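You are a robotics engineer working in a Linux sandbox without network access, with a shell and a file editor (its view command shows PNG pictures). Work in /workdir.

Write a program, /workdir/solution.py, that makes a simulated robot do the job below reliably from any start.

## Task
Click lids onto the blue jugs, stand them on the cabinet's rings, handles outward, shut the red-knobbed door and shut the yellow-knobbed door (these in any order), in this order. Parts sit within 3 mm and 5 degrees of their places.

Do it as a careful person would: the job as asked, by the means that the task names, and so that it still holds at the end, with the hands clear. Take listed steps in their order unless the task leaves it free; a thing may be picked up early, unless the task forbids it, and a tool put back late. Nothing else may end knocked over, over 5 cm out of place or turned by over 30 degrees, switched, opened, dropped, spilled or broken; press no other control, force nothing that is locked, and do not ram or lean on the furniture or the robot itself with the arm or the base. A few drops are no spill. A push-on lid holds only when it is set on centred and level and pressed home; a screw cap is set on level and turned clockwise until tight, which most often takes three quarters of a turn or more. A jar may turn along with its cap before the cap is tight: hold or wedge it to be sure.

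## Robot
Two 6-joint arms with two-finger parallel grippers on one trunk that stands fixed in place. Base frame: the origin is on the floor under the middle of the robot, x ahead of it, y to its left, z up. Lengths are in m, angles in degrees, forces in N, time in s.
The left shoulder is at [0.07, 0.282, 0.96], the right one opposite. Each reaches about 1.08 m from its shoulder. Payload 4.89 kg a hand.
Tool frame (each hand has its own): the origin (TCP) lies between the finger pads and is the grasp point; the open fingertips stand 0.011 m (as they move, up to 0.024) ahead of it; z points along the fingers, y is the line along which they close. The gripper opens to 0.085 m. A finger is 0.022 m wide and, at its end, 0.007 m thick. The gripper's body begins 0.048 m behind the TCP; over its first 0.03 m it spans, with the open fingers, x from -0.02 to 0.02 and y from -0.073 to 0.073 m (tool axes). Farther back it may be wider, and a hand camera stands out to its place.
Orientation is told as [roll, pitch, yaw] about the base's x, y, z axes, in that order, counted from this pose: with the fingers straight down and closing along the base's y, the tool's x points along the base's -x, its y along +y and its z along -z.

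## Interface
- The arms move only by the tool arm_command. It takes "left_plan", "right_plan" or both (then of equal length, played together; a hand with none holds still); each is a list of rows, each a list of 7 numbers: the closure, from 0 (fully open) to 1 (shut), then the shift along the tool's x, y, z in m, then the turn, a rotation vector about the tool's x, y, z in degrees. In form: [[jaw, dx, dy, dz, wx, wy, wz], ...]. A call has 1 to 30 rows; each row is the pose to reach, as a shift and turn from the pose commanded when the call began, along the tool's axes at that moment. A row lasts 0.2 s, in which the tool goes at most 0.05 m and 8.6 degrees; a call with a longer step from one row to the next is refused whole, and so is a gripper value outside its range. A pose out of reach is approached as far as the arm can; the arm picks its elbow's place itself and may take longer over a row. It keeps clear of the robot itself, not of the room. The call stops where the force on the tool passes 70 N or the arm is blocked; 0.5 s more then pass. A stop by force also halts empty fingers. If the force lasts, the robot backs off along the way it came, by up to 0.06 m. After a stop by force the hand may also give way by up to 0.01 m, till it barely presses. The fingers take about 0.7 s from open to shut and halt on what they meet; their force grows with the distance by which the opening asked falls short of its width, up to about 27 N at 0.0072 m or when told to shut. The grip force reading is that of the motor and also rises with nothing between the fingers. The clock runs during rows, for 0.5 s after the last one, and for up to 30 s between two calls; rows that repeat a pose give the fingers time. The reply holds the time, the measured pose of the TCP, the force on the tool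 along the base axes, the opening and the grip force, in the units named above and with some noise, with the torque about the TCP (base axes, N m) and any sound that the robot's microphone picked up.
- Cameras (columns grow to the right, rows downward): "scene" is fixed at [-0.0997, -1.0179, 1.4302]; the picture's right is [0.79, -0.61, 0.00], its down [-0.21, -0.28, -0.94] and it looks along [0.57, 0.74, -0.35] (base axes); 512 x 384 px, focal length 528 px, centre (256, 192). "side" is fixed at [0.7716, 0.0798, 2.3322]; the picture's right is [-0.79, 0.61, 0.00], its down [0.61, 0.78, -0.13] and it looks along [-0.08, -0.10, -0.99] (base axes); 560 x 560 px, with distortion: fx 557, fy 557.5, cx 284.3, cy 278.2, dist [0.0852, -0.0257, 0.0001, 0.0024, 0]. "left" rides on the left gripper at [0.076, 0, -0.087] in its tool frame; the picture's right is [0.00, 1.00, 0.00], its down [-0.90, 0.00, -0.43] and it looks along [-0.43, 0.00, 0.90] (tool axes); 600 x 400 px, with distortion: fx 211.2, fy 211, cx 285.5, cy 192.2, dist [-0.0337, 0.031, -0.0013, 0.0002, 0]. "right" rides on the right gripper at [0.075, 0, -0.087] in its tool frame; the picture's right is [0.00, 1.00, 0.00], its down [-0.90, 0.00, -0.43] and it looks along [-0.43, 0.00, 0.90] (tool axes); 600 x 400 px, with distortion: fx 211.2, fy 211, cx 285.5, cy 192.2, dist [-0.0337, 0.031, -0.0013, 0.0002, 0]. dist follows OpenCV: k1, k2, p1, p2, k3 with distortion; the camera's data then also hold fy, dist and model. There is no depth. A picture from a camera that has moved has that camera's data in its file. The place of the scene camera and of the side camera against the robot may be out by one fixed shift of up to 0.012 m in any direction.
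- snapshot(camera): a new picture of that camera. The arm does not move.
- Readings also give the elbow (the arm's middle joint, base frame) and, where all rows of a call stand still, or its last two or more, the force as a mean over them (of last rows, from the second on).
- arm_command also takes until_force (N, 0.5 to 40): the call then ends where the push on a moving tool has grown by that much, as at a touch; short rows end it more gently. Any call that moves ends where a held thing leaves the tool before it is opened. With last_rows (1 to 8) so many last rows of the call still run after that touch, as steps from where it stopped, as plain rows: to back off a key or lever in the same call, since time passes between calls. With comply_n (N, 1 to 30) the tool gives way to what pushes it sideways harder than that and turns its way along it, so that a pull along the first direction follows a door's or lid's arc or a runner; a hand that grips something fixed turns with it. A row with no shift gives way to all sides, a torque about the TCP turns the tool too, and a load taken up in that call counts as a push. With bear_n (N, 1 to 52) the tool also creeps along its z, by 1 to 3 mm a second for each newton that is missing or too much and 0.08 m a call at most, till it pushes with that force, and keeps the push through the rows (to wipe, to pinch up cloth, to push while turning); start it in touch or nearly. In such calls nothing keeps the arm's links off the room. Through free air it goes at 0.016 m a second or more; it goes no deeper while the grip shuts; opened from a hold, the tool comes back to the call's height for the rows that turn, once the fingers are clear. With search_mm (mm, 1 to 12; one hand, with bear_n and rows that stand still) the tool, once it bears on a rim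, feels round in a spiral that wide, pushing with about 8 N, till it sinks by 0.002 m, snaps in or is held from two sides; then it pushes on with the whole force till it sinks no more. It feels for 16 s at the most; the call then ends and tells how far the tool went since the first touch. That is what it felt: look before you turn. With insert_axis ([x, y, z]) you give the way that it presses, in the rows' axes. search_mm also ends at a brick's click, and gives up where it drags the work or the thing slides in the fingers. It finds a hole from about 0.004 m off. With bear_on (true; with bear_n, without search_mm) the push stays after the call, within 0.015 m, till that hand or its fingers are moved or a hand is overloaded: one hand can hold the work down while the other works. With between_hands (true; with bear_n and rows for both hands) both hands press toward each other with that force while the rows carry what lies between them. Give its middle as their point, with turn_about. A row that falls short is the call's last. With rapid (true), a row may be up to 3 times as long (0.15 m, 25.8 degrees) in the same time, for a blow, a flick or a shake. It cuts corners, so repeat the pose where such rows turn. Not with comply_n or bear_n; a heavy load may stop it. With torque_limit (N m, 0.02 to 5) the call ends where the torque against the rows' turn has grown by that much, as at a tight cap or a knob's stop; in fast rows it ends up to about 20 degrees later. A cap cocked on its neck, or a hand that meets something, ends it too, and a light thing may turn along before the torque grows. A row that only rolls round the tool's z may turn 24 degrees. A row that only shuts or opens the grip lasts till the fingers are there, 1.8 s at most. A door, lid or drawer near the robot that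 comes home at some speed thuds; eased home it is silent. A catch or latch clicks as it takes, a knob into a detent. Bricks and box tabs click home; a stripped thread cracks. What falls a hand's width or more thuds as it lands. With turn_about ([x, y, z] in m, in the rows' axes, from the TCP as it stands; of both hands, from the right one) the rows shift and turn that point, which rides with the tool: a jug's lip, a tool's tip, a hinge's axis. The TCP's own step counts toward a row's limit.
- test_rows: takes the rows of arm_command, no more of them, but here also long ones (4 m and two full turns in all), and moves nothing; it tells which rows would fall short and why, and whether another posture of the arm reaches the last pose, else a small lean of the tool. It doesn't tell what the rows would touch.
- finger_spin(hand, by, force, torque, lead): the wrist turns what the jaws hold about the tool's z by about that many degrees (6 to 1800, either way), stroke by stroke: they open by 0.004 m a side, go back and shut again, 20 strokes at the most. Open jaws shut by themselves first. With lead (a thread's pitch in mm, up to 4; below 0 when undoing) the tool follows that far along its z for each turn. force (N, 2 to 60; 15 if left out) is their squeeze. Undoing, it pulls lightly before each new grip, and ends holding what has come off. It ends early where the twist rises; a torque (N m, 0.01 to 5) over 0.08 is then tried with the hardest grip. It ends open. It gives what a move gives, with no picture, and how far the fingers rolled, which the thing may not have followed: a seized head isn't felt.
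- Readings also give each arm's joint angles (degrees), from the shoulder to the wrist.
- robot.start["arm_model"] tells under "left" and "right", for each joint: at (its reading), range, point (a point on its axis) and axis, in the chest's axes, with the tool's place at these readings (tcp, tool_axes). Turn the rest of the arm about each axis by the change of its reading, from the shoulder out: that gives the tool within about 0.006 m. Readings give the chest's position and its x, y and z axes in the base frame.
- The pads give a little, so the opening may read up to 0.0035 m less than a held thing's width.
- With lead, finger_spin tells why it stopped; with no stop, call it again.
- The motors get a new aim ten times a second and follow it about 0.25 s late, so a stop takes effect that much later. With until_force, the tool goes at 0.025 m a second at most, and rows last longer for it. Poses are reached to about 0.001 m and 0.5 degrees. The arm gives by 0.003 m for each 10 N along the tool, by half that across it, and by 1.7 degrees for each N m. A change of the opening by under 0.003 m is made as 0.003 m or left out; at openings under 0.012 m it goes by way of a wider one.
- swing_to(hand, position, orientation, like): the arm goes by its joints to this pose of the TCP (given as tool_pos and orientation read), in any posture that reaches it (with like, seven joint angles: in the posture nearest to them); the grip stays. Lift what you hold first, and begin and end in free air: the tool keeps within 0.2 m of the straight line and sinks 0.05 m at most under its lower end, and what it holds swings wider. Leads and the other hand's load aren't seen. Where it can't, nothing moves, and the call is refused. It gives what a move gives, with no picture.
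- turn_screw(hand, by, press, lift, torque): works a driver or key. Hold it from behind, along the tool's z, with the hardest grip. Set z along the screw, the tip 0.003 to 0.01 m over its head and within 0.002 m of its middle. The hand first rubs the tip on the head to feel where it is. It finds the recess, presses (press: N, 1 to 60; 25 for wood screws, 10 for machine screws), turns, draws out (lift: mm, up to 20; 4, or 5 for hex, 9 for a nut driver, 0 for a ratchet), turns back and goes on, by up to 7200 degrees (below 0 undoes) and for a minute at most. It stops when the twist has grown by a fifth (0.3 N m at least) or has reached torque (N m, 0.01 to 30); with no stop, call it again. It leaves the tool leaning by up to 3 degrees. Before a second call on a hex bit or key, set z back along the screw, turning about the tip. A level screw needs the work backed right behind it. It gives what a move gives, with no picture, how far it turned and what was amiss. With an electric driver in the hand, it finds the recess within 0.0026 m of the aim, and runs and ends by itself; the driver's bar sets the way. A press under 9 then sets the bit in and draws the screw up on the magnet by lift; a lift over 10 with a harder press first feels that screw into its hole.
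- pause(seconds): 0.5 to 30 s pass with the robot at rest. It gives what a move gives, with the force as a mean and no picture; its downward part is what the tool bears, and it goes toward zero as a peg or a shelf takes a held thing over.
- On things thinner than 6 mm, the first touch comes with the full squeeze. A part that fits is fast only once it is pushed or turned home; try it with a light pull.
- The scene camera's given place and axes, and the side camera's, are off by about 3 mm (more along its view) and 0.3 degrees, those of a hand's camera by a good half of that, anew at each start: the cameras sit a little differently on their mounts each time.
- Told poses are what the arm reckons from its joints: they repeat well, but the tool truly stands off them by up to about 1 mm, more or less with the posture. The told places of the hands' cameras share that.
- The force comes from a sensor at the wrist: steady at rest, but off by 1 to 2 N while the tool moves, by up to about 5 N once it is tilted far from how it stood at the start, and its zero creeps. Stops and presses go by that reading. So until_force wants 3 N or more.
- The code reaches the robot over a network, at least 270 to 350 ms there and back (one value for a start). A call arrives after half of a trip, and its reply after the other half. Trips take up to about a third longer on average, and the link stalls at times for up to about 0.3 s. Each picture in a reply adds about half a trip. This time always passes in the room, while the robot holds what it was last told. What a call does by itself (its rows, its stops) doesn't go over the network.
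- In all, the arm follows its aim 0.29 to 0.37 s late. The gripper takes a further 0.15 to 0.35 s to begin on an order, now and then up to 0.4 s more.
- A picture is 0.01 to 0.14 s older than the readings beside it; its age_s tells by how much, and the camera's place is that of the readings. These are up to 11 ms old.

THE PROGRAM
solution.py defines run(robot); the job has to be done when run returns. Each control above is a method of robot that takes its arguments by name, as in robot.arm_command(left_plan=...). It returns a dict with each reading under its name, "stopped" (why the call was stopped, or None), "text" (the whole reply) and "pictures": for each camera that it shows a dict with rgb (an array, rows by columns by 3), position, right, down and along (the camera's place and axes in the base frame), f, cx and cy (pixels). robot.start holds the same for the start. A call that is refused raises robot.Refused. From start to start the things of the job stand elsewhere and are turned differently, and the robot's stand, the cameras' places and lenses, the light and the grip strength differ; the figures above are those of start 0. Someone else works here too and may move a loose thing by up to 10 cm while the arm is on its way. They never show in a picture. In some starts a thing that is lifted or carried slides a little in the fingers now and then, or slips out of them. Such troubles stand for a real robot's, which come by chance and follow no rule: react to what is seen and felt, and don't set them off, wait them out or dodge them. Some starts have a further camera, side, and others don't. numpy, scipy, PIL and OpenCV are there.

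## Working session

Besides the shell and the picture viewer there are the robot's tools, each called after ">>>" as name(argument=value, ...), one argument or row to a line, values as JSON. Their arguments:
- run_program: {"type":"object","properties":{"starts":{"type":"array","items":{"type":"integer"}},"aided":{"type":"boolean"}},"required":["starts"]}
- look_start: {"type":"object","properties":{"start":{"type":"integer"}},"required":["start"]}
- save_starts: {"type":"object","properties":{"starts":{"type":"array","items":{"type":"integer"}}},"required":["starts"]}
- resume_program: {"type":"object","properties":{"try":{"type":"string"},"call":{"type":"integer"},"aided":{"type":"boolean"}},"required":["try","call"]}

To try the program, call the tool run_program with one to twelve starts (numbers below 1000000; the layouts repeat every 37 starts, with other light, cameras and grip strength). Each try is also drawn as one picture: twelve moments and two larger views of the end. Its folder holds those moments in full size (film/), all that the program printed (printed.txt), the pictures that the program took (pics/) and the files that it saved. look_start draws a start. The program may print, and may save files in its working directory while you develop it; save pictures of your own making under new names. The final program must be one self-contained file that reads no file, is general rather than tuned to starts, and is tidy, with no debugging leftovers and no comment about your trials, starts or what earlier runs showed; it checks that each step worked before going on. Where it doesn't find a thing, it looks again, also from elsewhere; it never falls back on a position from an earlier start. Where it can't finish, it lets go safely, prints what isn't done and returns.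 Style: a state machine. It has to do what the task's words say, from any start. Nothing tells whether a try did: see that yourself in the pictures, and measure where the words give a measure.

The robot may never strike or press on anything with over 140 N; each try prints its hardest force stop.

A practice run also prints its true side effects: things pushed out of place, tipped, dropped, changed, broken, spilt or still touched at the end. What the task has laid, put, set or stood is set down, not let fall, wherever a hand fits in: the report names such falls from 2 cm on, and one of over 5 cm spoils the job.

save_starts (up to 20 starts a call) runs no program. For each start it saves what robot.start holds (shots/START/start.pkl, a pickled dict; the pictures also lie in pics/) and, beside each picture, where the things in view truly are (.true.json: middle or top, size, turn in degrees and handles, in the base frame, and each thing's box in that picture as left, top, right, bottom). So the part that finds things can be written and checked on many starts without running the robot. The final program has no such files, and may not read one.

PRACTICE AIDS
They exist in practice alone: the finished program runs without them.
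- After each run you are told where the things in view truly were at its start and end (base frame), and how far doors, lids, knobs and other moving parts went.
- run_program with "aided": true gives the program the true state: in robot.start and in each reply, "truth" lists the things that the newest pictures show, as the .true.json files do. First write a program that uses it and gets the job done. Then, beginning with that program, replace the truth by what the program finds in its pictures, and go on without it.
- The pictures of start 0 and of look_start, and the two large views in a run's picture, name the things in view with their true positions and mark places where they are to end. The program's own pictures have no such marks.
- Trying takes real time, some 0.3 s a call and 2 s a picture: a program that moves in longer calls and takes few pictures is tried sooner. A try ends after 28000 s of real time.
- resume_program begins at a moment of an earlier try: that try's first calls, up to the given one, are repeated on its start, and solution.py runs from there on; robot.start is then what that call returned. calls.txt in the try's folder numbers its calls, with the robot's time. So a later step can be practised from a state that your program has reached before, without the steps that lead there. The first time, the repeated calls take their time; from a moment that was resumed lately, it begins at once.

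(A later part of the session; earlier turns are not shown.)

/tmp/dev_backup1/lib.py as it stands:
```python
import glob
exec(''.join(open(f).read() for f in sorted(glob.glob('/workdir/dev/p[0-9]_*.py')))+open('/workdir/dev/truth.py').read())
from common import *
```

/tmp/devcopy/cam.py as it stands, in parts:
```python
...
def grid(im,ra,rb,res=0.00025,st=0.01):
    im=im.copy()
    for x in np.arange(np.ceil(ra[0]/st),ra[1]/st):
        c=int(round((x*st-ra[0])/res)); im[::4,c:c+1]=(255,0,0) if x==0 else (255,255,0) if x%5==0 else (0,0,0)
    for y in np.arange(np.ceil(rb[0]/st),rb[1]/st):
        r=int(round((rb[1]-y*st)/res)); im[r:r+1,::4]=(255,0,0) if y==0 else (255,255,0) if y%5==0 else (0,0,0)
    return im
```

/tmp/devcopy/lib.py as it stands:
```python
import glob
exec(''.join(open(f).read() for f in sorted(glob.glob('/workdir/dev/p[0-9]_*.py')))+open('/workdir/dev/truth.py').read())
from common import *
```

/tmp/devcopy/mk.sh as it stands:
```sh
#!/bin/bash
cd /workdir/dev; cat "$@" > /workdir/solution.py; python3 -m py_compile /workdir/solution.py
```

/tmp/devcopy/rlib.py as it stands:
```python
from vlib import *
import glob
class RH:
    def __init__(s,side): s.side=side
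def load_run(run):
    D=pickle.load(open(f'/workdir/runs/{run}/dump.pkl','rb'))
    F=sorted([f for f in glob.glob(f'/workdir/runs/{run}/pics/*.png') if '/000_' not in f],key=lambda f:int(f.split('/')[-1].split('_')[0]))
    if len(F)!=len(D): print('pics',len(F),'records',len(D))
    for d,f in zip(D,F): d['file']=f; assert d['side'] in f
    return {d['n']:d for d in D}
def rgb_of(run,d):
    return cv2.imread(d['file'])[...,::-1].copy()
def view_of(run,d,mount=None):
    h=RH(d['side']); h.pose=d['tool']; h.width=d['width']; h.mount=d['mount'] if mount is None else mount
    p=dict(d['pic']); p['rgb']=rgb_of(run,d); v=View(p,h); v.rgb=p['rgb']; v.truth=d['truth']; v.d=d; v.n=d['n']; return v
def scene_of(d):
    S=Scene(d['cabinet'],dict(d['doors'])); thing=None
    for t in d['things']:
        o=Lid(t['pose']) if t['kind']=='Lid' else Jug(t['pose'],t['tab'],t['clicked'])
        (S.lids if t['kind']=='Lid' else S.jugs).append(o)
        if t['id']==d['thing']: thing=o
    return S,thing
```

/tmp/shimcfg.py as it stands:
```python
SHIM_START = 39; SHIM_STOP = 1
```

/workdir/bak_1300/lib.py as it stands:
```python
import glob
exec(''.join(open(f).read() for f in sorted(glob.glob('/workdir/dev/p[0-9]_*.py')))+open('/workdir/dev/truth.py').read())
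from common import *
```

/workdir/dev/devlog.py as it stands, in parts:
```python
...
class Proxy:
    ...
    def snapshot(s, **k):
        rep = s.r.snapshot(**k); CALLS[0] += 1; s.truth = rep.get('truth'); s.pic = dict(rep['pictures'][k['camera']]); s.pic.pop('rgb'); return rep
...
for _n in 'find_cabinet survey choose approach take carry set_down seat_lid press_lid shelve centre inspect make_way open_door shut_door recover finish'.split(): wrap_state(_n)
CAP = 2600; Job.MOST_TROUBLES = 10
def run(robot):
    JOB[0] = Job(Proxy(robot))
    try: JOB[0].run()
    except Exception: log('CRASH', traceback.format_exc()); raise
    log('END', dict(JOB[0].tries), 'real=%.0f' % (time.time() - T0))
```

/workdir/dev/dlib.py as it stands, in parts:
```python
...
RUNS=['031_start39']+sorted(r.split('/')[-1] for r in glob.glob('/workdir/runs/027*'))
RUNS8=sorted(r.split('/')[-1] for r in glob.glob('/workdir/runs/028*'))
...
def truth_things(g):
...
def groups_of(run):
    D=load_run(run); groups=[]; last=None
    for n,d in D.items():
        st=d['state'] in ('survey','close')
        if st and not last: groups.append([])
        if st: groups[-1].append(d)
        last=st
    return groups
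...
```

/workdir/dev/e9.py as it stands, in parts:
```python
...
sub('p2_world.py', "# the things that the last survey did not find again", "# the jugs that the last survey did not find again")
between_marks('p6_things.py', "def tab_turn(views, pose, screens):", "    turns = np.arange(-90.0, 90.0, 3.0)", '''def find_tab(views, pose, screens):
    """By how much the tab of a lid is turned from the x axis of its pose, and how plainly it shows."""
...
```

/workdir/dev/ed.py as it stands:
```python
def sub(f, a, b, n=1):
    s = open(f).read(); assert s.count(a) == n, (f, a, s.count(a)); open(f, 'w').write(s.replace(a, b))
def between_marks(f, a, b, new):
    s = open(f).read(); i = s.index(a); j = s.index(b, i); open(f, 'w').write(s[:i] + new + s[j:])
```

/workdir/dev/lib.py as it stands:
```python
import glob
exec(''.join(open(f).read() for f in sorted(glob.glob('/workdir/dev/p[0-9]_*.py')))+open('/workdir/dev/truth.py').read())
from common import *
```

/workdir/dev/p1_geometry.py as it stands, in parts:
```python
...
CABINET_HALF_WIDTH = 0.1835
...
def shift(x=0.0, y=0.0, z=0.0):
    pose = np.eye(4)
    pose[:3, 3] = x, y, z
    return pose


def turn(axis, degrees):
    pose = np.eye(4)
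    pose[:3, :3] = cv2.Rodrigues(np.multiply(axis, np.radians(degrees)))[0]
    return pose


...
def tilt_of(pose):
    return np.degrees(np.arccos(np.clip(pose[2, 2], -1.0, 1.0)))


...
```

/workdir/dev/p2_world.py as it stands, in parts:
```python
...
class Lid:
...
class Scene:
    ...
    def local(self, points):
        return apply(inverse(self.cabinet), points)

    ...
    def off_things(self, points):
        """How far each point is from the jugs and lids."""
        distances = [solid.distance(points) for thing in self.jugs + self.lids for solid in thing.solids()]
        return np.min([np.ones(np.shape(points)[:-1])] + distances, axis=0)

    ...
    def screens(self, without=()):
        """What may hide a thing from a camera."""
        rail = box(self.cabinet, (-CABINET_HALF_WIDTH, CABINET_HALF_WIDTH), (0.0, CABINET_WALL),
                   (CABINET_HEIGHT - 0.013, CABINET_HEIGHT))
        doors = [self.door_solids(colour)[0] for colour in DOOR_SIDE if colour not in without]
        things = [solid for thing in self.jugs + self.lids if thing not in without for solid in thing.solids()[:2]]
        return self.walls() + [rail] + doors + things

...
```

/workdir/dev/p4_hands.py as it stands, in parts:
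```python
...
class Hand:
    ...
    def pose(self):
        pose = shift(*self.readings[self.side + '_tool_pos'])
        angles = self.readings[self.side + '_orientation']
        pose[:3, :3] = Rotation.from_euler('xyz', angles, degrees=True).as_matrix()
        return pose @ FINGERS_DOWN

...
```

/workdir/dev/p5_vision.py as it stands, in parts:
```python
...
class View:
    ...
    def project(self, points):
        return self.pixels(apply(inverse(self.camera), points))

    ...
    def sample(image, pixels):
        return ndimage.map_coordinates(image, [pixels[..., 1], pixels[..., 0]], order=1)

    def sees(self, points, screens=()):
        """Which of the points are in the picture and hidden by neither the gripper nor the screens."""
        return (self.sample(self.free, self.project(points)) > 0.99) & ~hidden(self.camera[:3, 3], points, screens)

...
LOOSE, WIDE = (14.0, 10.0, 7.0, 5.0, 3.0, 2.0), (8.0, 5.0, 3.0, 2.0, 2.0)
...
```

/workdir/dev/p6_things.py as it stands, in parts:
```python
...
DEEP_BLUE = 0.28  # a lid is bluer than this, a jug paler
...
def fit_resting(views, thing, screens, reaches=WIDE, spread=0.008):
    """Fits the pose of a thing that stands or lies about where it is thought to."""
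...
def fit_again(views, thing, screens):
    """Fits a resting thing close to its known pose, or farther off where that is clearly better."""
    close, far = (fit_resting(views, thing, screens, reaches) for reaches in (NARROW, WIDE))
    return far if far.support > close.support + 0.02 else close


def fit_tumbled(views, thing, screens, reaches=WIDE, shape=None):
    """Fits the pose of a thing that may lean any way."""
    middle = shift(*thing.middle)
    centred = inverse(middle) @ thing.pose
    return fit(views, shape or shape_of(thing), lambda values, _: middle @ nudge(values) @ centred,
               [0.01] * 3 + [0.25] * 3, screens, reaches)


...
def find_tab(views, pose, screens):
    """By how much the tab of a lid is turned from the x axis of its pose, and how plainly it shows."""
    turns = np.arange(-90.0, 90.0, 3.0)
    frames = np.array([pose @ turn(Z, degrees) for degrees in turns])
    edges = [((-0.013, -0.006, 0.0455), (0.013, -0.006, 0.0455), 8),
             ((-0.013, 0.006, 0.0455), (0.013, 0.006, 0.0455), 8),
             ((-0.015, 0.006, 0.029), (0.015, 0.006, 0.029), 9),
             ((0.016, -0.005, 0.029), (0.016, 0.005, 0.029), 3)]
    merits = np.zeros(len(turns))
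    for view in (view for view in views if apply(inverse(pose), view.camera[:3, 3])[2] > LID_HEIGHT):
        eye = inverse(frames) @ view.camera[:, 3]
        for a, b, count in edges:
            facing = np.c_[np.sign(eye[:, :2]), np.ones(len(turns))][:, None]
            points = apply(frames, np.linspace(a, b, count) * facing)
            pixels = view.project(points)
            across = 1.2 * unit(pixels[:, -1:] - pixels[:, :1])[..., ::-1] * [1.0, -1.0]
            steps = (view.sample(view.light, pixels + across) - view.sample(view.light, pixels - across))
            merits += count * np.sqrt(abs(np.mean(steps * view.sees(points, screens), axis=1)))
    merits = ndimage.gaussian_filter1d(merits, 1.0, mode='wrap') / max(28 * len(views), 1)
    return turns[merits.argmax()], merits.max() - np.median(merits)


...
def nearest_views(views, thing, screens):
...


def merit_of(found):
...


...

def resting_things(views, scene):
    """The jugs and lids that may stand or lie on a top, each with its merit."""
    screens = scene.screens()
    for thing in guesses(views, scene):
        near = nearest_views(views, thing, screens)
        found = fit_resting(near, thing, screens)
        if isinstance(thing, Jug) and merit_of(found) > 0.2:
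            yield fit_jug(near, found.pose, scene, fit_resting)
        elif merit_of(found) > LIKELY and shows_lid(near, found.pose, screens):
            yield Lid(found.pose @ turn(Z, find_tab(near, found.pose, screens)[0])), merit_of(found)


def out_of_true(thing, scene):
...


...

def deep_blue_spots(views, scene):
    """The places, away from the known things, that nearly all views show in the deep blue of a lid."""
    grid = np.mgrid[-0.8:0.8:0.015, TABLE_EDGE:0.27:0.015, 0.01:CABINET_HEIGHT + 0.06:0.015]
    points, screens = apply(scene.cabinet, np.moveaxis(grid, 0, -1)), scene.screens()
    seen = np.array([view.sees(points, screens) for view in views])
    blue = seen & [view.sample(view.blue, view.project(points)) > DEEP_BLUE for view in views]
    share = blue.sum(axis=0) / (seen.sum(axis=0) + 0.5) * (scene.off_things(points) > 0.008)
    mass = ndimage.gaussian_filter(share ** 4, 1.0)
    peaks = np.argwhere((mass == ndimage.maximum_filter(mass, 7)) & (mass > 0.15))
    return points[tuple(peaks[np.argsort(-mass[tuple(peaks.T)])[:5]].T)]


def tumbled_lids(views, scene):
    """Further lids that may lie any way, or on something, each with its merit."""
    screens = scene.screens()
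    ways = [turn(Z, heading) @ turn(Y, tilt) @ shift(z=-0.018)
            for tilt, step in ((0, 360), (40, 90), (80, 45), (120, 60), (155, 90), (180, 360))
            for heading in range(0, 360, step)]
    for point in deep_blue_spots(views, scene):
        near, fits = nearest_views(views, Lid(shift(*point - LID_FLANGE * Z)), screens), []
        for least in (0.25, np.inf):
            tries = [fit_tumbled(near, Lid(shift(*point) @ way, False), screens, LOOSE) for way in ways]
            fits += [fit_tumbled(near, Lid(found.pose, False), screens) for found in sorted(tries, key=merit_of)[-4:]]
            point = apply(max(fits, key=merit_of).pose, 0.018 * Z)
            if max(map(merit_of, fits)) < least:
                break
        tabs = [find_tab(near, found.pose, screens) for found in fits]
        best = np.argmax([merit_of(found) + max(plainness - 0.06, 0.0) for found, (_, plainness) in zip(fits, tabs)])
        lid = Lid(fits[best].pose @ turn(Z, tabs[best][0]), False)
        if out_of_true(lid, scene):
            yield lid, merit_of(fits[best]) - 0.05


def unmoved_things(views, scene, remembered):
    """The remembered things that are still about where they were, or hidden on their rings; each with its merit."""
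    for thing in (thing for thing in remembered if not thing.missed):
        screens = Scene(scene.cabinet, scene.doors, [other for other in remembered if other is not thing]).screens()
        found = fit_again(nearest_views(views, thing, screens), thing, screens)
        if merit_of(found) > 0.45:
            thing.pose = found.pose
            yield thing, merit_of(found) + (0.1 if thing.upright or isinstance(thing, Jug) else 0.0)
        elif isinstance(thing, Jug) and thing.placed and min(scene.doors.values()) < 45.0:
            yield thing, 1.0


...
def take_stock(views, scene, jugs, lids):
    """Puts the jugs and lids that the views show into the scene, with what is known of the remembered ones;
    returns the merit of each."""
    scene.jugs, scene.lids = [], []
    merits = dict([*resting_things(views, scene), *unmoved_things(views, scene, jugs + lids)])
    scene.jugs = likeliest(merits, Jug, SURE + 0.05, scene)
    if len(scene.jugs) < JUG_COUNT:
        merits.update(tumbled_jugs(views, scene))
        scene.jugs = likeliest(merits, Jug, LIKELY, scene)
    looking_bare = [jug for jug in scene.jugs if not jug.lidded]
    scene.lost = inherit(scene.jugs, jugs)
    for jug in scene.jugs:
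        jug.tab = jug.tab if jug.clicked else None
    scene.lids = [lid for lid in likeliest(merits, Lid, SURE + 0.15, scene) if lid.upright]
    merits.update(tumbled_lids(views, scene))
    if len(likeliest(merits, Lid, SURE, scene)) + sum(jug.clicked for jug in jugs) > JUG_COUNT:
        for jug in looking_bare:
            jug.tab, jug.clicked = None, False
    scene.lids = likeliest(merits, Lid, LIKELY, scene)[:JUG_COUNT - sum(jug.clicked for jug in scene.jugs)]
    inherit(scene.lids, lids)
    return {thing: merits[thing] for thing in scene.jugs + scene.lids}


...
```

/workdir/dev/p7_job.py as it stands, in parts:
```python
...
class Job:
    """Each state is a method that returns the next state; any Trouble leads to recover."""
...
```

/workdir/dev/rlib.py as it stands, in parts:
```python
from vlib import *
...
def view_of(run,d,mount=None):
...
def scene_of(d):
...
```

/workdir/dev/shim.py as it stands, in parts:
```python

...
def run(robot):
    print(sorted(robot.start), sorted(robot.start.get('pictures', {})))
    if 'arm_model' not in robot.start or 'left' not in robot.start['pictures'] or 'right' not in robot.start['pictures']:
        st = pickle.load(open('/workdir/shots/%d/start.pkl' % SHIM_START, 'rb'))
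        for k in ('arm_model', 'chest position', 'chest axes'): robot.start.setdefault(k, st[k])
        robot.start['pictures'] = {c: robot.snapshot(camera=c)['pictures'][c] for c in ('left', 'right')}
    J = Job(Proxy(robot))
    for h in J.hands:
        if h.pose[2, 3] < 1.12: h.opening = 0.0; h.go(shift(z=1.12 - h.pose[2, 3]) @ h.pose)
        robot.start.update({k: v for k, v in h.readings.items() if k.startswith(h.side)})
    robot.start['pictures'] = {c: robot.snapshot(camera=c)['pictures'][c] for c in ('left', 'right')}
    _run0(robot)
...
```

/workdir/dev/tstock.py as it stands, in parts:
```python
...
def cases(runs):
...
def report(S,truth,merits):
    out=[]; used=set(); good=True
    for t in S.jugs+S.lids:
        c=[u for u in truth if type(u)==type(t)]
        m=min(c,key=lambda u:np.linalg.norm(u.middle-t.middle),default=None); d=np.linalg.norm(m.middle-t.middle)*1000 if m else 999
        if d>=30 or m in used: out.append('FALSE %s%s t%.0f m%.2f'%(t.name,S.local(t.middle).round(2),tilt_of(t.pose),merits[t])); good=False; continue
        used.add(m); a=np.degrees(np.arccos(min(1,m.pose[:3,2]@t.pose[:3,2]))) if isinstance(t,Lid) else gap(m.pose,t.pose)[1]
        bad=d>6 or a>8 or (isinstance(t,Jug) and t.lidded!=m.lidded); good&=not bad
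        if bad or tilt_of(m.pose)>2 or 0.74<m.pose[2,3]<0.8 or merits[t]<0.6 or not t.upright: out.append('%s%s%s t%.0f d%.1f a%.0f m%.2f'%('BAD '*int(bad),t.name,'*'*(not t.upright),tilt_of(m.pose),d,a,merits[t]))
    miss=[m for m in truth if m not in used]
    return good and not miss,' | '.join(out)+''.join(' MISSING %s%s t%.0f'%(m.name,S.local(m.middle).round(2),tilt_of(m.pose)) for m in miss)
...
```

```bash
cd /workdir/dev; export OMP_NUM_THREADS=1; tail -5 o1.txt; cat > q48.py <<'EOF'
from tstock import *
import lib
np.set_printoptions(precision=0,suppress=True,linewidth=200)
G=take_stock.__globals__
def spy(name):
    f=G[name]
    def g(*a):
        R=list(f(*a))
        for t,m in R:
            if isinstance(t,Lid): print('   ',name,a[1].local(t.middle)*1000,'t%.0f m%.2f'%(tilt_of(t.pose),m))
        return R
    G[name]=g
for n in ('resting_things','unmoved_things','tumbled_lids'): spy(n)
_d=G['deep_blue_spots']
def dd(v,s): r=_d(v,s); print('    spots',s.local(r)*1000, 'known',[s.local(l.middle)*1000 for l in s.lids]); return r
G['deep_blue_spots']=dd
want=[tuple(a.split('.')) for a in sys.argv[1:]]
for run,k,g,S,truth,new in cases([r for r in RUNS[1:]+RUNS8 if r[-2:] in [w[0] for w in want]]):
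    if (run[-2:],str(k)) not in want: continue
    print(run,k,[(S.local(t.middle)*1000,round(tilt_of(t.pose))) for t in truth if isinstance(t,Lid)])
    V=[view_of(run,d) for d in g]; M=take_stock(V,S,S.jugs,S.lids); print(report(S,truth,M))
EOF
python q48.py 42.1 43.5 46.4 55.3
```

```text
ok  57 2 9 34s 
ok  59 1 24 35s jug t17 d1.8 a1 m0.69
ok  62 2 10 24s jug* t86 d1.6 a1 m0.78
BAD 64 1 12 25s jug* t86 d0.8 a1 m0.73 | BAD jug* t86 d12.4 a2 m0.69 MISSING jug[-0.27  0.13  0.03] t86
BAD 64 2 10 28s BAD jug* t86 d18.0 a4 m0.76 | BAD jug* t86 d0.9 a0 m0.72
027_start42 1 [(array([-125.,  -79.,   25.]), 0), (array([-124.,  -84.,   52.]), 1), (array([ 125., -116.,   25.]), 0)]
    resting_things [ 125. -117.   25.] t0 m0.79
    resting_things [-128.  -81.   25.] t0 m0.50
    unmoved_things [ 125. -117.   25.] t0 m0.89
    spots [[-125.  -75.   25.]
 [ 130. -120.   55.]] known [array([ 125., -117.,   25.])]
    tumbled_lids [-126.  -81.   22.] t149 m0.56
(False, 'BAD lid* t0 d3.9 a149 m0.56 MISSING lid[-0. -0.  0.] t1')
027_start43 5 [(array([-294.,   12.,   26.]), 0), (array([288.,  20.,  22.]), 153), (array([ 125., -116.,   26.]), 0)]
    resting_things [ 125. -118.   25.] t0 m0.75
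    resting_things [291.  20.  25.] t0 m0.45
    unmoved_things [-294.   12.   26.] t0 m0.79
    unmoved_things [ 125. -118.   26.] t0 m0.86
    spots [[ 295.   15.   25.]
 [ 115. -120.   55.]
 [-305.    0.   70.]] known [array([ 125., -118.,   26.]), array([-294.,   12.,   26.])]
    tumbled_lids [287.  19.  21.] t150 m0.72
    tumbled_lids [ 125. -116.   26.] t6 m0.69
    tumbled_lids [-293.   13.   17.] t172 m0.93
(False, 'BAD lid* t0 d9.1 a172 m0.93 | lid* t153 d1.3 a3 m0.72')
027_start46 4 [(array([-115.,  -42.,   25.]), 0), (array([ -79., -132.,   25.]), 0), (array([-92., -51.,  52.]), 5)]
    resting_things [ -79. -132.   25.] t0 m0.76
    resting_things [-115.  -42.   25.] t0 m0.46
    unmoved_things [-115.  -42.   25.] t0 m0.64
    spots [[-110.  -30.   10.]] known [array([ -79., -132.,   25.])]
    tumbled_lids [-116.  -41.   26.] t8 m0.41
(False, ' MISSING lid[-0. -0.  0.] t5')
028_start55 3 []
    spots [[-800.  -90.  250.]
 [ 370.  -75.  190.]] known []
    tumbled_lids [-741. -150.  276.] t138 m0.48
    tumbled_lids [359. -55. 153.] t1 m0.66
(False, 'jug* t93 d1.5 a1 m0.92 | FALSE lid[-1. -0.  0.] t138 m0.48')
```

```bash
cd /workdir/dev; export OMP_NUM_THREADS=1; pkill -f tstock.py; cat > q49.py <<'EOF'
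from dlib import *
np.set_printoptions(precision=2,suppress=True,linewidth=200)
FLIP=shift(z=0.025)@turn(Y,180)
rows=[]
for run in RUNS[int(sys.argv[1])::2]:
    seen=[]
    for k,g in enumerate(groups_of(run)):
        if not k: continue
        jugs,lids=truth_things(g); V=[view_of(run,d) for d in g[:8]]; S,_=scene_of(g[-1]); S.jugs=jugs; S.lids=[]; scr=S.screens()
        for l in lids:
            if any(np.linalg.norm(l.middle-s)<0.005 for s in seen): continue
            seen.append(l.middle); t=tilt_of(l.pose); l.upright=t<1 and l.pose[2,3]<0.74
            near=nearest_views(V,l,scr); r=fit_resting(near,l,scr) if l.upright else None
            a=fit_tumbled(near,Lid(l.pose,False),scr); b=fit_tumbled(near,Lid(l.pose@shift(z=0.008)@FLIP,False),scr,LOOSE); b=fit_tumbled(near,Lid(b.pose,False),scr)
            print(run[-2:],k,'t%3.0f z%.3f'%(t,l.pose[2,3]),'rest','%.2f %.2f'%(merit_of(r),find_tab(near,r.pose,scr)[1]) if r else '    -    ','own %.2f %.2f/%.2f'%(merit_of(a),find_tab(near,a.pose,scr)[1],find_tab(near,a.pose@FLIP,scr)[1]),'flip t%3.0f %.2f %.2f/%.2f'%(tilt_of(b.pose),merit_of(b),find_tab(near,b.pose,scr)[1],find_tab(near,b.pose@FLIP,scr)[1]),flush=True)
EOF
(python q49.py 0 > o1.txt 2>&1 &); python q49.py 1 > o2.txt 2>&1; sleep 20; cat o1.txt o2.txt | sort -k3,4 | cut -c1-100
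```

```text
38 1 t  0 z0.722 rest 0.74 0.19 own 0.81 0.22/0.00 flip t176 0.70 0.00/0.16
38 1 t  0 z0.722 rest 0.80 0.19 own 0.86 0.21/0.00 flip t178 0.68 0.00/0.15
38 1 t  0 z0.722 rest 0.83 0.25 own 0.84 0.25/0.00 flip t175 0.69 0.00/0.13
38 2 t  0 z0.722 rest 0.72 0.20 own 0.77 0.22/0.00 flip t176 0.67 0.00/0.15
38 3 t  0 z0.722 rest 0.72 0.20 own 0.74 0.21/0.00 flip t177 0.63 0.00/0.14
39 1 t  0 z0.722 rest 0.66 0.24 own 0.66 0.26/0.00 flip t177 0.53 0.00/0.21
39 1 t  0 z0.722 rest 0.77 0.20 own 0.81 0.23/0.00 flip t177 0.70 0.00/0.11
39 1 t  0 z0.722 rest 0.77 0.21 own 0.80 0.23/0.00 flip t177 0.68 0.00/0.12
39 1 t  0 z0.722 rest 0.80 0.22 own 0.82 0.23/0.00 flip t173 0.69 0.00/0.15
39 2 t  0 z0.722 rest 0.54 0.17 own 0.55 0.17/0.00 flip t163 0.54 0.00/0.05
39 5 t  0 z0.722 rest 0.53 0.16 own 0.55 0.15/0.00 flip t164 0.54 0.00/0.05
39 7 t  0 z0.722 rest 0.51 0.17 own 0.54 0.15/0.00 flip t163 0.55 0.00/0.04
41 1 t  0 z0.722 rest 0.80 0.30 own 0.79 0.29/0.00 flip t177 0.70 0.00/0.22
41 1 t  0 z0.722 rest 0.81 0.23 own 0.82 0.21/0.00 flip t162 0.75 0.00/0.09
41 1 t  0 z0.722 rest 0.81 0.24 own 0.84 0.23/0.00 flip t177 0.69 0.00/0.16
41 4 t  0 z0.722 rest 0.76 0.25 own 0.76 0.22/0.00 flip t162 0.64 0.00/0.06
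41 5 t  0 z0.722 rest 0.79 0.22 own 0.82 0.22/0.00 flip t177 0.70 0.00/0.15
42 1 t  0 z0.722 rest 0.49 0.03 own 0.57 0.02/0.00 flip t158 0.58 0.00/0.03
42 1 t  0 z0.722 rest 0.80 0.23 own 0.83 0.24/0.00 flip t177 0.72 0.00/0.14
42 2 t  0 z0.722 rest 0.78 0.25 own 0.81 0.24/0.00 flip t177 0.68 0.00/0.14
42 3 t  0 z0.722 rest 0.77 0.26 own 0.79 0.26/0.00 flip t177 0.64 0.00/0.15
42 5 t  0 z0.722 rest 0.81 0.23 own 0.84 0.23/0.00 flip t177 0.70 0.00/0.12
43 1 t  0 z0.722 rest 0.75 0.18 own 0.79 0.13/0.00 flip t176 0.71 0.00/0.07
43 1 t  0 z0.722 rest 0.77 0.24 own 0.75 0.22/0.00 flip t168 0.67 0.00/0.12
43 1 t  0 z0.722 rest 0.78 0.21 own 0.80 0.13/0.00 flip t166 0.76 0.00/0.02
43 2 t  0 z0.722 rest 0.75 0.20 own 0.74 0.18/0.00 flip t174 0.65 0.00/0.07
43 3 t  0 z0.722 rest 0.69 0.33 own 0.84 0.18/0.00 flip t172 0.98 0.00/0.16
43 4 t  0 z0.977 rest     -     own 0.83 0.14/0.00 flip t179 0.64 0.00/0.11
44 1 t  0 z0.722 rest 0.77 0.23 own 0.88 0.18/0.00 flip t170 0.79 0.00/0.07
44 1 t  0 z0.722 rest 0.86 0.21 own 0.87 0.16/0.00 flip t174 0.78 0.00/0.06
44 3 t  0 z0.722 rest 0.79 0.23 own 0.83 0.20/0.00 flip t173 0.74 0.00/0.11
44 4 t  0 z0.722 rest 0.79 0.22 own 0.81 0.19/0.00 flip t173 0.69 0.00/0.08
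44 5 t  0 z0.722 rest 0.78 0.23 own 0.79 0.18/0.00 flip t175 0.67 0.00/0.08
46 1 t  0 z0.722 rest 0.80 0.31 own 0.87 0.30/0.00 flip t176 0.72 0.00/0.05
46 1 t  0 z0.722 rest 0.81 0.22 own 0.84 0.20/0.00 flip t174 0.73 0.00/0.11
46 1 t  0 z0.722 rest 0.85 0.14 own 0.86 0.14/0.00 flip t176 0.71 0.00/0.08
46 2 t  0 z0.722 rest 0.81 0.19 own 0.85 0.19/0.00 flip t177 0.73 0.00/0.09
46 4 t  0 z0.722 rest 0.75 0.29 own 0.77 0.28/0.00 flip t176 0.65 0.00/0.04
47 1 t  0 z0.722 rest 0.81 0.26 own 0.83 0.25/0.00 flip t176 0.71 0.00/0.20
47 1 t  0 z0.722 rest 0.86 0.25 own 0.90 0.23/0.00 flip t177 0.75 0.00/0.13
47 1 t  0 z0.977 rest     -     own 0.81 0.26/0.00 flip t179 0.63 0.00/0.20
47 2 t  0 z0.722 rest 0.80 0.24 own 0.81 0.22/0.00 flip t176 0.67 0.00/0.12
49 1 t  0 z0.722 rest 0.65 0.24 own 0.65 0.23/0.00 flip t164 0.63 0.00/0.09
49 1 t  0 z0.722 rest 0.74 0.25 own 0.74 0.23/0.00 flip t166 0.66 0.00/0.11
49 1 t  0 z0.722 rest 0.77 0.16 own 0.86 0.15/0.00 flip t177 0.75 0.00/0.11
49 2 t  0 z0.722 rest 0.76 0.21 own 0.79 0.21/0.00 flip t172 0.70 0.00/0.09
49 3 t  0 z0.722 rest 0.77 0.23 own 0.79 0.22/0.00 flip t177 0.67 0.00/0.10
51 1 t  0 z0.722 rest 0.77 0.18 own 0.82 0.18/0.00 flip t178 0.71 0.00/0.12
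51 1 t  0 z0.722 rest 0.78 0.14 own 0.83 0.16/0.00 flip t178 0.68 0.00/0.09
51 1 t  0 z0.722 rest 0.81 0.23 own 0.81 0.24/0.00 flip t175 0.73 0.00/0.16
51 2 t  0 z0.722 rest 0.81 0.23 own 0.79 0.24/0.00 flip t176 0.66 0.00/0.17
51 3 t  0 z0.722 rest 0.74 0.16 own 0.79 0.16/0.00 flip t176 0.76 0.00/0.09
51 4 t  0 z0.722 rest 0.75 0.17 own 0.76 0.17/0.00 flip t177 0.71 0.00/0.12
51 5 t  0 z0.722 rest 0.73 0.15 own 0.82 0.10/0.00 flip t162 0.75 0.00/0.07
38 4 t  1 z0.749 rest     -     own 0.69 0.23/0.00 flip t166 0.55 0.00/0.11
42 1 t  1 z0.749 rest     -     own 0.64 0.08/0.00 flip t172 0.62 0.00/0.05
47 4 t  1 z0.977 rest     -     own 0.83 0.19/0.00 flip t177 0.66 0.00/0.05
46 4 t  5 z0.749 rest     -     own 0.70 0.21/0.00 flip t175 0.60 0.00/0.16
41 4 t 12 z0.731 rest     -     own 0.64 0.29/0.00 flip t168 0.61 0.00/0.05
39 1 t 14 z0.742 rest     -     own 0.68 0.18/0.00 flip t162 0.55 0.00/0.07
39 2 t 14 z0.742 rest     -     own 0.69 0.14/0.00 flip t162 0.57 0.00/0.08
46 3 t 20 z0.735 rest     -     own 0.76 0.27/0.00 flip t165 0.64 0.00/0.06
39 2 t 24 z0.738 rest     -     own 0.70 0.16/0.00 flip t152 0.58 0.00/0.10
39 5 t 24 z0.738 rest     -     own 0.69 0.15/0.00 flip t152 0.58 0.00/0.09
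39 7 t 24 z0.738 rest     -     own 0.70 0.15/0.00 flip t153 0.56 0.00/0.09
39 9 t 24 z0.738 rest     -     own 0.68 0.13/0.00 flip t153 0.58 0.00/0.13
49 5 t 38 z0.747 rest     -     own 0.74 0.14/0.00 flip t140 0.62 0.00/0.14
47 3 t 49 z0.870 rest     -     own 0.81 0.15/0.00 flip t128 0.72 0.00/0.13
39 1 t 77 z0.761 rest     -     own 0.76 0.09/0.00 flip t100 0.64 0.00/0.05
39 2 t 77 z0.761 rest     -     own 0.84 0.07/0.00 flip t102 0.65 0.00/0.05
38 5 t 78 z0.761 rest     -     own 0.73 0.03/0.01 flip t101 0.63 0.03/0.02
49 4 t 79 z0.762 rest     -     own 0.81 0.00/0.02 flip t103 0.59 0.01/0.01
41 2 t114 z0.773 rest     -     own 0.63 0.07/0.00 flip t 63 0.56 0.00/0.07
41 3 t116 z0.773 rest     -     own 0.64 0.03/0.01 flip t 64 0.55 0.01/0.03
43 5 t153 z0.765 rest     -     own 0.83 0.00/0.04 flip t 25 0.79 0.04/0.00
44 1 t180 z0.768 rest     -     own 0.95 0.00/0.06 flip t 10 0.87 0.04/0.00
```

```bash
cd /workdir/dev; export OMP_NUM_THREADS=1; python - <<'EOF'
from ed import *
sub('p6_things.py','''    """By how much the tab of a lid is turned from the x axis of its pose, and how plainly it shows."""''','''    """By how much the tab of a lid is turned from the x axis of its pose, and the merit of it showing plainly."""''')
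sub('p6_things.py',"    return turns[merits.argmax()], merits.max() - np.median(merits)\n","    return turns[merits.argmax()], 2.0 * max(merits.max() - np.median(merits) - 0.07, 0.0)\n")
sub('p6_things.py','''def resting_things(views, scene):''','''def lid_of(found, views, screens, upright):
    """The lid that a fit stands for, with its tab as seen, and its merit."""
    degrees, merit = find_tab(views, found.pose, screens)
    return Lid(found.pose @ turn(Z, degrees), upright), merit_of(found) + merit


def resting_things(views, scene):''')
sub('p6_things.py',"            yield Lid(found.pose @ turn(Z, find_tab(near, found.pose, screens)[0])), merit_of(found)\n","            yield lid_of(found, near, screens, True)\n")
between_marks('p6_things.py',"        tabs = [find_tab(near","def unmoved_things",'''        lid, merit = max((lid_of(found, near, screens, False) for found in fits), key=lambda pair: pair[1])
        if out_of_true(lid, scene):
            yield lid, merit - 0.05


''')
sub('p6_things.py','''        found = fit_again(nearest_views(views, thing, screens), thing, screens)
        if merit_of(found) > 0.45:
            thing.pose = found.pose
            yield thing, merit_of(found) + (0.1 if thing.upright or isinstance(thing, Jug) else 0.0)
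''','''        near = nearest_views(views, thing, screens)
        found = fit_again(near, thing, screens)
        if merit_of(found) > 0.45:
            thing.pose = found.pose
            yield thing, lid_of(found, near, screens, True)[1] if isinstance(thing, Lid) else merit_of(found) + 0.1
''')
sub('p6_things.py',"SURE + 0.15, scene) if lid.upright]","SURE + 0.3, scene) if lid.upright]")
sub('p6_things.py','''    ways = [turn(Z, heading) @ turn(Y, tilt) @ shift(z=-0.018)
            for tilt, step in ((0, 360), (40, 90), (80, 45), (120, 60), (155, 90), (180, 360))
            for heading in range(0, 360, step)]
''','''    ways = [shift(z=height) for height in (-0.018, 0.0, 0.018)] + [
        turn(Z, heading) @ turn(Y, tilt) @ shift(z=-0.018)
        for tilt, step in ((40, 90), (80, 45), (120, 60), (155, 90), (180, 360)) for heading in range(0, 360, step)]
''')
sub('p6_things.py','''    share = blue.sum(axis=0) / (seen.sum(axis=0) + 0.5) * (scene.off_things(points) > 0.008)
''','''    apart = scene.off_things(points)
    borne = (grid[2] < 0.1) | (apart < 0.07) | (abs(grid[0]) < CABINET_HALF_WIDTH + 0.06)
    share = blue.sum(axis=0) / (seen.sum(axis=0) + 0.5) * (borne & (apart > 0.008))
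''')
EOF
grep -n "jugs + lids" p7_job.py; (python tstock.py 0 38 39 41 42 43 44 46 47 49 51 55 66 > o1.txt 2>&1 &) ; timeout 570 python tstock.py 1 38 39 41 42 43 44 46 47 49 51 55 66 > o2.txt 2>&1; sleep 45; cat o1.txt o2.txt
```

```text
213:                        if thing not in jugs + lids and (merit < SURE or not thing.upright)]
ok  39 1 8 22s lid* t14 d1.7 a2 m0.89
ok  39 2 28 24s lid* t24 d1.0 a2 m0.98
ok  39 5 8 21s lid* t24 d1.6 a2 m0.82
ok  39 1 10 20s lid* t77 d1.6 a1 m0.82
ok  39 2 12 18s lid* t14 d1.7 a2 m0.98 | lid* t77 d2.7 a2 m0.68
BAD 42 1 8 24s BAD lid* t1 d14.0 a17 m0.64 | lid t0 d3.3 a0 m0.50
ok  44 1 10 24s lid* t180 d1.4 a3 m0.89
ok  44 2 8 19s lid* t180 d1.5 a1 m0.90
ok  44 3 8 17s lid* t180 d2.4 a1 m0.89
ok  44 4 8 19s lid* t180 d2.1 a1 m0.92
ok  44 5 8 21s lid* t180 d2.0 a0 m0.91
ok  47 3 10 25s lid* t49 d1.6 a1 m0.99
ok  51 5 8 19s 
ok  66 2 9 43s 
ok  38 4 8 19s lid* t1 d1.1 a1 m0.96 | lid t0 d1.2 a0 m0.49
ok  38 5 10 17s lid* t78 d0.8 a0 m0.65
ok  41 2 10 23s lid* t114 d1.6 a1 m0.70
ok  41 3 10 20s lid* t116 d1.3 a2 m0.71
ok  41 4 10 18s lid* t12 d2.0 a0 m1.16
ok  41 5 8 23s lid t12 d1.7 a2 m1.12
ok  43 5 10 21s lid* t153 d1.3 a3 m0.72
ok  46 3 10 16s lid* t20 d1.1 a2 m1.14
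BAD 46 4 10 15s lid t0 d0.6 a0 m0.54 MISSING lid[-0.09 -0.05  0.05] t5
ok  46 5 8 17s lid t5 d1.5 a2 m1.07 | lid t0 d1.7 a0 m0.59
ok  49 4 10 27s lid* t79 d0.4 a2 m0.75
ok  49 5 10 22s lid* t38 d1.6 a2 m0.85 | lid* t79 d1.5 a2 m0.77
ok  55 1 10 29s jug* t93 d1.5 a1 m0.78
ok  55 3 9 44s jug* t93 d1.5 a1 m0.92
```

```bash
cd /workdir/dev; export OMP_NUM_THREADS=1; cat > q50.py <<'EOF'
from tstock import *
np.set_printoptions(precision=2,suppress=True,linewidth=200)
want=[tuple(a.split('.')) for a in sys.argv[1:]]
for run,k,g,S,truth,new in cases([r for r in RUNS[1:]+RUNS8 if r[-2:] in [w[0] for w in want]]):
    if (run[-2:],str(k)) not in want: continue
    V=[view_of(run,d) for d in g]; S.jugs=[t for t in truth if isinstance(t,Jug)]; S.lids=[]; scr=S.screens()
    for t in new:
        print(run,k,S.local(t.middle),tilt_of(t.pose))
        pts=t.middle*[1,1,0]+(0.722+np.arange(-0.005,0.13,0.015))[:,None]*Z
        seen=np.array([v.sees(pts,scr) for v in V]); blue=seen&[v.sample(v.blue,v.project(pts))>DEEP_BLUE for v in V]; print(blue.sum(0),seen.sum(0))
        print(S.local(deep_blue_spots(V,S)))
        near=nearest_views(V,t,scr); t.upright=False
        for d in ((0,0,0),(0,0,-0.01),(0,0,0.01),(0.01,0,0),(0,0.015,0),(-0.015,0.015,0),(-0.015,0.015,-0.02)):
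            f=fit_tumbled(near,Lid(shift(*d)@t.pose,False),scr,LOOSE); f=fit_tumbled(near,Lid(f.pose,False),scr); print('  ',d,'%.2f t%.0f'%(lid_of(f,near,scr,False)[1],tilt_of(f.pose)),1000*(Lid(f.pose).middle-t.middle))
EOF
python q50.py 42.1 46.4 38.4
```

```text
027_start38 4 [-0.11 -0.08  0.05] 0.9999999999999002
[4 5 5 5 5 5 3 2 1 1] [6 5 5 5 5 5 4 4 4 4]
[[-0.11 -0.07  0.04]
 [ 0.13 -0.1   0.01]]
   (0, 0, 0) 1.01 t1 [-0.72  0.66  0.46]
   (0, 0, -0.01) 1.01 t2 [-0.74  0.62  0.57]
   (0, 0, 0.01) 1.01 t2 [-0.7   0.59  0.59]
   (0.01, 0, 0) 1.00 t1 [-0.77  0.68  0.45]
   (0, 0.015, 0) 1.00 t1 [-0.78  0.68  0.47]
   (-0.015, 0.015, 0) 1.00 t1 [-0.73  0.69  0.44]
   (-0.015, 0.015, -0.02) 1.01 t2 [-0.74  0.63  0.51]
027_start42 1 [-0.12 -0.08  0.05] 0.9999999999999002
[4 3 3 3 3 3 2 1 0 0] [4 3 3 3 3 3 2 2 2 3]
[[ 0.13 -0.11  0.01]
 [-0.12 -0.08  0.03]]
   (0, 0, 0) 0.54 t16 [-1.16 -1.4  -8.22]
   (0, 0, -0.01) 0.54 t14 [-1.42 -1.66 -7.08]
   (0, 0, 0.01) 0.57 t10 [-1.23 -2.15 -5.39]
   (0.01, 0, 0) 0.63 t9 [-1.24 -1.79 -4.68]
   (0, 0.015, 0) 0.54 t15 [-1.38 -1.44 -7.57]
   (-0.015, 0.015, 0) 0.79 t17 [-1.82  0.4  13.48]
   (-0.015, 0.015, -0.02) 0.52 t17 [-1.25 -1.22 -8.95]
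027_start46 4 [-0.09 -0.05  0.05] 4.999999999999992
[5 5 5 6 6 6 6 4 1 1] [6 6 6 6 6 6 6 6 6 7]
[[-0.11 -0.03  0.01]
 [-0.1  -0.1   0.01]]
   (0, 0, 0) 1.07 t4 [ 0.41  0.47 -1.4 ]
   (0, 0, -0.01) 1.07 t4 [ 0.4   0.45 -1.4 ]
   (0, 0, 0.01) 1.08 t4 [ 0.42  0.41 -1.38]
   (0.01, 0, 0) 1.07 t4 [ 0.49  0.46 -1.58]
   (0, 0.015, 0) 1.07 t4 [ 0.41  0.44 -1.45]
   (-0.015, 0.015, 0) 1.07 t4 [ 0.4   0.44 -1.49]
   (-0.015, 0.015, -0.02) 0.46 t8 [ -9.66  23.56 -25.88]
```

```bash
cd /workdir/dev; export OMP_NUM_THREADS=1; python - <<'EOF'
from ed import *
sub('p6_things.py',"mass = ndimage.gaussian_filter(share ** 4, 1.0)","mass = ndimage.gaussian_filter(share ** 4, (1.0, 1.0, 1.5), mode='constant')")
sub('p6_things.py',"(mass > 0.15))","(mass > 0.1))")
EOF
(python tstock.py 0 38 39 41 42 43 44 46 47 49 51 > o1.txt 2>&1 &) ; timeout 570 python tstock.py 1 38 39 41 42 43 44 46 47 49 51 > o2.txt 2>&1; sleep 40; cat o1.txt o2.txt
```

```text
ok  39 1 8 21s lid* t14 d1.7 a2 m0.89
ok  39 2 28 25s lid* t24 d1.0 a2 m0.98
ok  39 5 8 21s lid* t24 d1.6 a2 m0.82
ok  39 1 10 20s lid* t77 d1.6 a1 m0.82
ok  39 2 12 18s lid* t14 d1.7 a2 m0.98 | lid* t77 d2.7 a2 m0.68
BAD 42 1 8 24s BAD lid* t1 d14.1 a17 m0.64 | lid t0 d3.3 a0 m0.50
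ok  44 1 10 24s lid* t180 d1.3 a3 m0.89
ok  44 2 8 20s lid* t180 d1.5 a1 m0.90
ok  44 3 8 18s lid* t180 d2.3 a1 m0.89
ok  44 4 8 20s lid* t180 d2.1 a1 m0.92
ok  44 5 8 22s lid* t180 d2.0 a0 m0.91
ok  47 3 10 25s lid* t49 d1.6 a1 m0.99
ok  51 5 8 19s 
ok  38 4 8 19s lid* t1 d1.1 a1 m0.96 | lid t0 d1.2 a0 m0.49
ok  38 5 10 17s lid* t78 d0.8 a0 m0.65
ok  41 2 10 26s lid* t114 d1.5 a1 m0.70
ok  41 3 10 20s lid* t116 d1.3 a2 m0.71
ok  41 4 10 18s lid* t12 d2.1 a2 m1.04
ok  41 5 8 28s lid t12 d1.7 a2 m1.12
ok  43 5 10 21s lid* t153 d1.4 a3 m0.72
ok  46 3 10 17s lid* t20 d1.1 a2 m1.14
ok  46 4 10 16s lid* t5 d1.5 a1 m1.06 | lid t0 d0.6 a0 m0.54
ok  46 5 8 17s lid t5 d1.5 a2 m1.07 | lid t0 d1.7 a0 m0.59
ok  49 4 10 28s lid* t79 d0.7 a2 m0.74
ok  49 5 10 22s lid* t38 d1.5 a2 m0.85 | lid* t79 d1.5 a2 m0.77
```

```bash
cd /workdir/dev; python - <<'EOF'
from ed import *
between_marks('shim.py',"    print(sorted(robot.start)","    J = Job(","    robot.start['pictures'] = {c: robot.snapshot(camera=c)['pictures'][c] for c in ('left', 'right')}\n")
sub('shim.py',"def run(robot):\n","def run(robot):\n    global T0; T0 = time.time()\n")
EOF
sed -i 's/^CAP = 2600; Job.MOST_TROUBLES = 10/CAP = 2600; Job.MOST_TROUBLES = 8/' devlog.py; echo "SHIM_STOP = 1; CAP = 700; Job.MOST_TROUBLES = 4" > /tmp/shimcfg.py; ./mk.sh p[1-7]_*.py devlog.py /tmp/shimcfg.py shim.py
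```

```text
(no output)
```

>>> resume_program(
  try="027_start44",
  call=60,
  aided=true,
)

```text
start 44: the program ran to its end; ended at 755 s after 191 calls; force stops 0; side effects: none; picture: runs/032_start44/film.png
truly, at the start (base frame, m): small blue jug middle [0.56, 0.394, 0.796], turned 103.0 degrees; small blue jug middle [0.404, 0.214, 0.796], turned -115.0 degrees; small blue jug middle [0.914, -0.338, 0.796], turned 22.0 degrees; blue lid middle [0.574, 0.023, 0.745], turned -75.0 degrees; blue lid middle [0.663, -0.066, 0.745], turned -35.0 degrees; blue lid middle [0.729, -0.173, 0.745], turned 121.0 degrees; red-knobbed door middle [0.526, 0.115, 0.851], turned to 112.0 degrees (shut 0.0, open 120.0); yellow-knobbed door middle [0.843, -0.202, 0.851], turned to 112.0 degrees (shut 0.0, open 120.0); jug cabinet middle [0.8, 0.072, 0.849], turned -45.0 degrees
truly, at the end (base frame, m): small blue jug middle [0.56, 0.394, 0.796], turned 103.0 degrees; small blue jug middle [0.404, 0.214, 0.796], turned -115.0 degrees; small blue jug middle [0.914, -0.338, 0.796], turned 21.0 degrees; blue lid middle [0.574, 0.023, 0.745], turned -75.0 degrees; blue lid middle [0.405, 0.363, 0.733], turned 142.0 degrees; blue lid middle [0.729, -0.173, 0.745], turned 121.0 degrees; red-knobbed door middle [0.526, 0.115, 0.851], turned to 112.0 degrees (shut 0.0, open 120.0); yellow-knobbed door middle [0.843, -0.202, 0.851], turned to 112.0 degrees (shut 0.0, open 120.0); left glass door middle [1.272, -0.693, 1.255], turned to 0.0 degrees (shut 0.0, open 95.0)
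truly, parts that move: red-knobbed door turns from 0 (shut) to 120 (open) degrees: 112 at the start, 112 to 112 on the way, 112 at the end; yellow-knobbed door turns from 0 (shut) to 120 (open) degrees: 112 at the start, 112 to 112 on the way, 112 at the end; left glass door turns from 0 (shut) to 95 (open) degrees: 0 at the start, 0 to 0 on the way, 0 at the end; teal gift box front wall turns from 90 (shut) to 0 (open) degrees: 0 at the start, 0 to 0 on the way, 0 at the end; teal gift box right front ear turns from 90 (shut) to 0 (open) degrees: 0 at the start, 0 to 0 on the way, 0 at the end; teal gift box left front ear turns from 90 (shut) to 0 (open) degrees: 0 at the start, 0 to 0 on the way, 0 at the end; teal gift box right outer wall turns from 90 (shut) to 0 (open) degrees: 0 at the start, 0 to 0 on the way, 0 at the end; teal gift box left inner wall turns from 90 (shut) to 0 (open) degrees: 0 at the start, 0 to 0 on the way, 0 at the end
```

>>> resume_program(
  try="027_start47",
  call=131,
  aided=true,
)

```text
start 47: the program ran to its end; ended at 598 s after 100 calls; force stops 0; side effects: none; picture: runs/033_start47/film.png
truly, at the start (base frame, m): small blue jug middle [0.598, 0.35, 0.796], turned 91.0 degrees; small blue jug middle [0.503, 0.206, 0.796], turned -56.0 degrees; small blue jug middle [0.946, -0.16, 0.796], turned -33.0 degrees; blue lid middle [0.586, 0.047, 0.745], turned -59.0 degrees; blue lid middle [0.663, -0.066, 0.745], turned -35.0 degrees; blue lid middle [0.751, -0.154, 0.745], turned 5.0 degrees; red-knobbed door middle [0.526, 0.115, 0.851], turned to 112.0 degrees (shut 0.0, open 120.0); yellow-knobbed door middle [0.843, -0.202, 0.851], turned to 112.0 degrees (shut 0.0, open 120.0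); jug cabinet middle [0.8, 0.072, 0.849], turned -45.0 degrees; plastic cup middle [0.799, 0.417, 0.76], turned -55.0 degrees
truly, at the end (base frame, m): small blue jug middle [0.598, 0.35, 0.796], turned 91.0 degrees; small blue jug middle [0.505, 0.207, 0.796], turned -61.0 degrees; small blue jug middle [0.946, -0.16, 0.796], turned -33.0 degrees; blue lid middle [0.605, 0.037, 0.745], turned -136.0 degrees; blue lid middle [0.919, -0.332, 0.745], turned -15.0 degrees; blue lid middle [0.751, -0.154, 0.745], turned 5.0 degrees; red-knobbed door middle [0.526, 0.115, 0.851], turned to 112.0 degrees (shut 0.0, open 120.0); yellow-knobbed door middle [0.844, -0.202, 0.851], turned to 112.3 degrees (shut 0.0, open 120.0); ginger sample bottle middle [1.016, -0.165, 0.498], turned -40.0 degrees; pine board middle [0.739, 0.011, 0.722], turned -45.0 degrees; teal gift box right inner wall middle [0.844, -0.155, 0.453], turned to 0.0 degrees (shut 90.0, open 0.0); jug cabinet middle [0.8, 0.072, 0.849], turned -45.0 degrees
truly, parts that move: red-knobbed door turns from 0 (shut) to 120 (open) degrees: 112 at the start, 112 to 112 on the way, 112 at the end; yellow-knobbed door turns from 0 (shut) to 120 (open) degrees: 112 at the start, 112 to 112.3 on the way, 112.3 at the end; left glass door turns from 0 (shut) to 95 (open) degrees: 0 at the start, 0 to 0 on the way, 0 at the end; teal gift box front wall turns from 90 (shut) to 0 (open) degrees: 0 at the start, 0 to 0 on the way, 0 at the end; teal gift box right front ear turns from 90 (shut) to 0 (open) degrees: 0 at the start, 0 to 0 on the way, 0 at the end; teal gift box left front ear turns from 90 (shut) to 0 (open) degrees: 0 at the start, 0 to 0 on the way, 0 at the end; teal gift box right outer wall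 turns from 90 (shut) to 0 (open) degrees: 0 at the start, 0 to 0 on the way, 0 at the end; teal gift box left outer wall turns from 90 (shut) to 0 (open) degrees: 0 at the start, 0 to 0 on the way, 0 at the end
```

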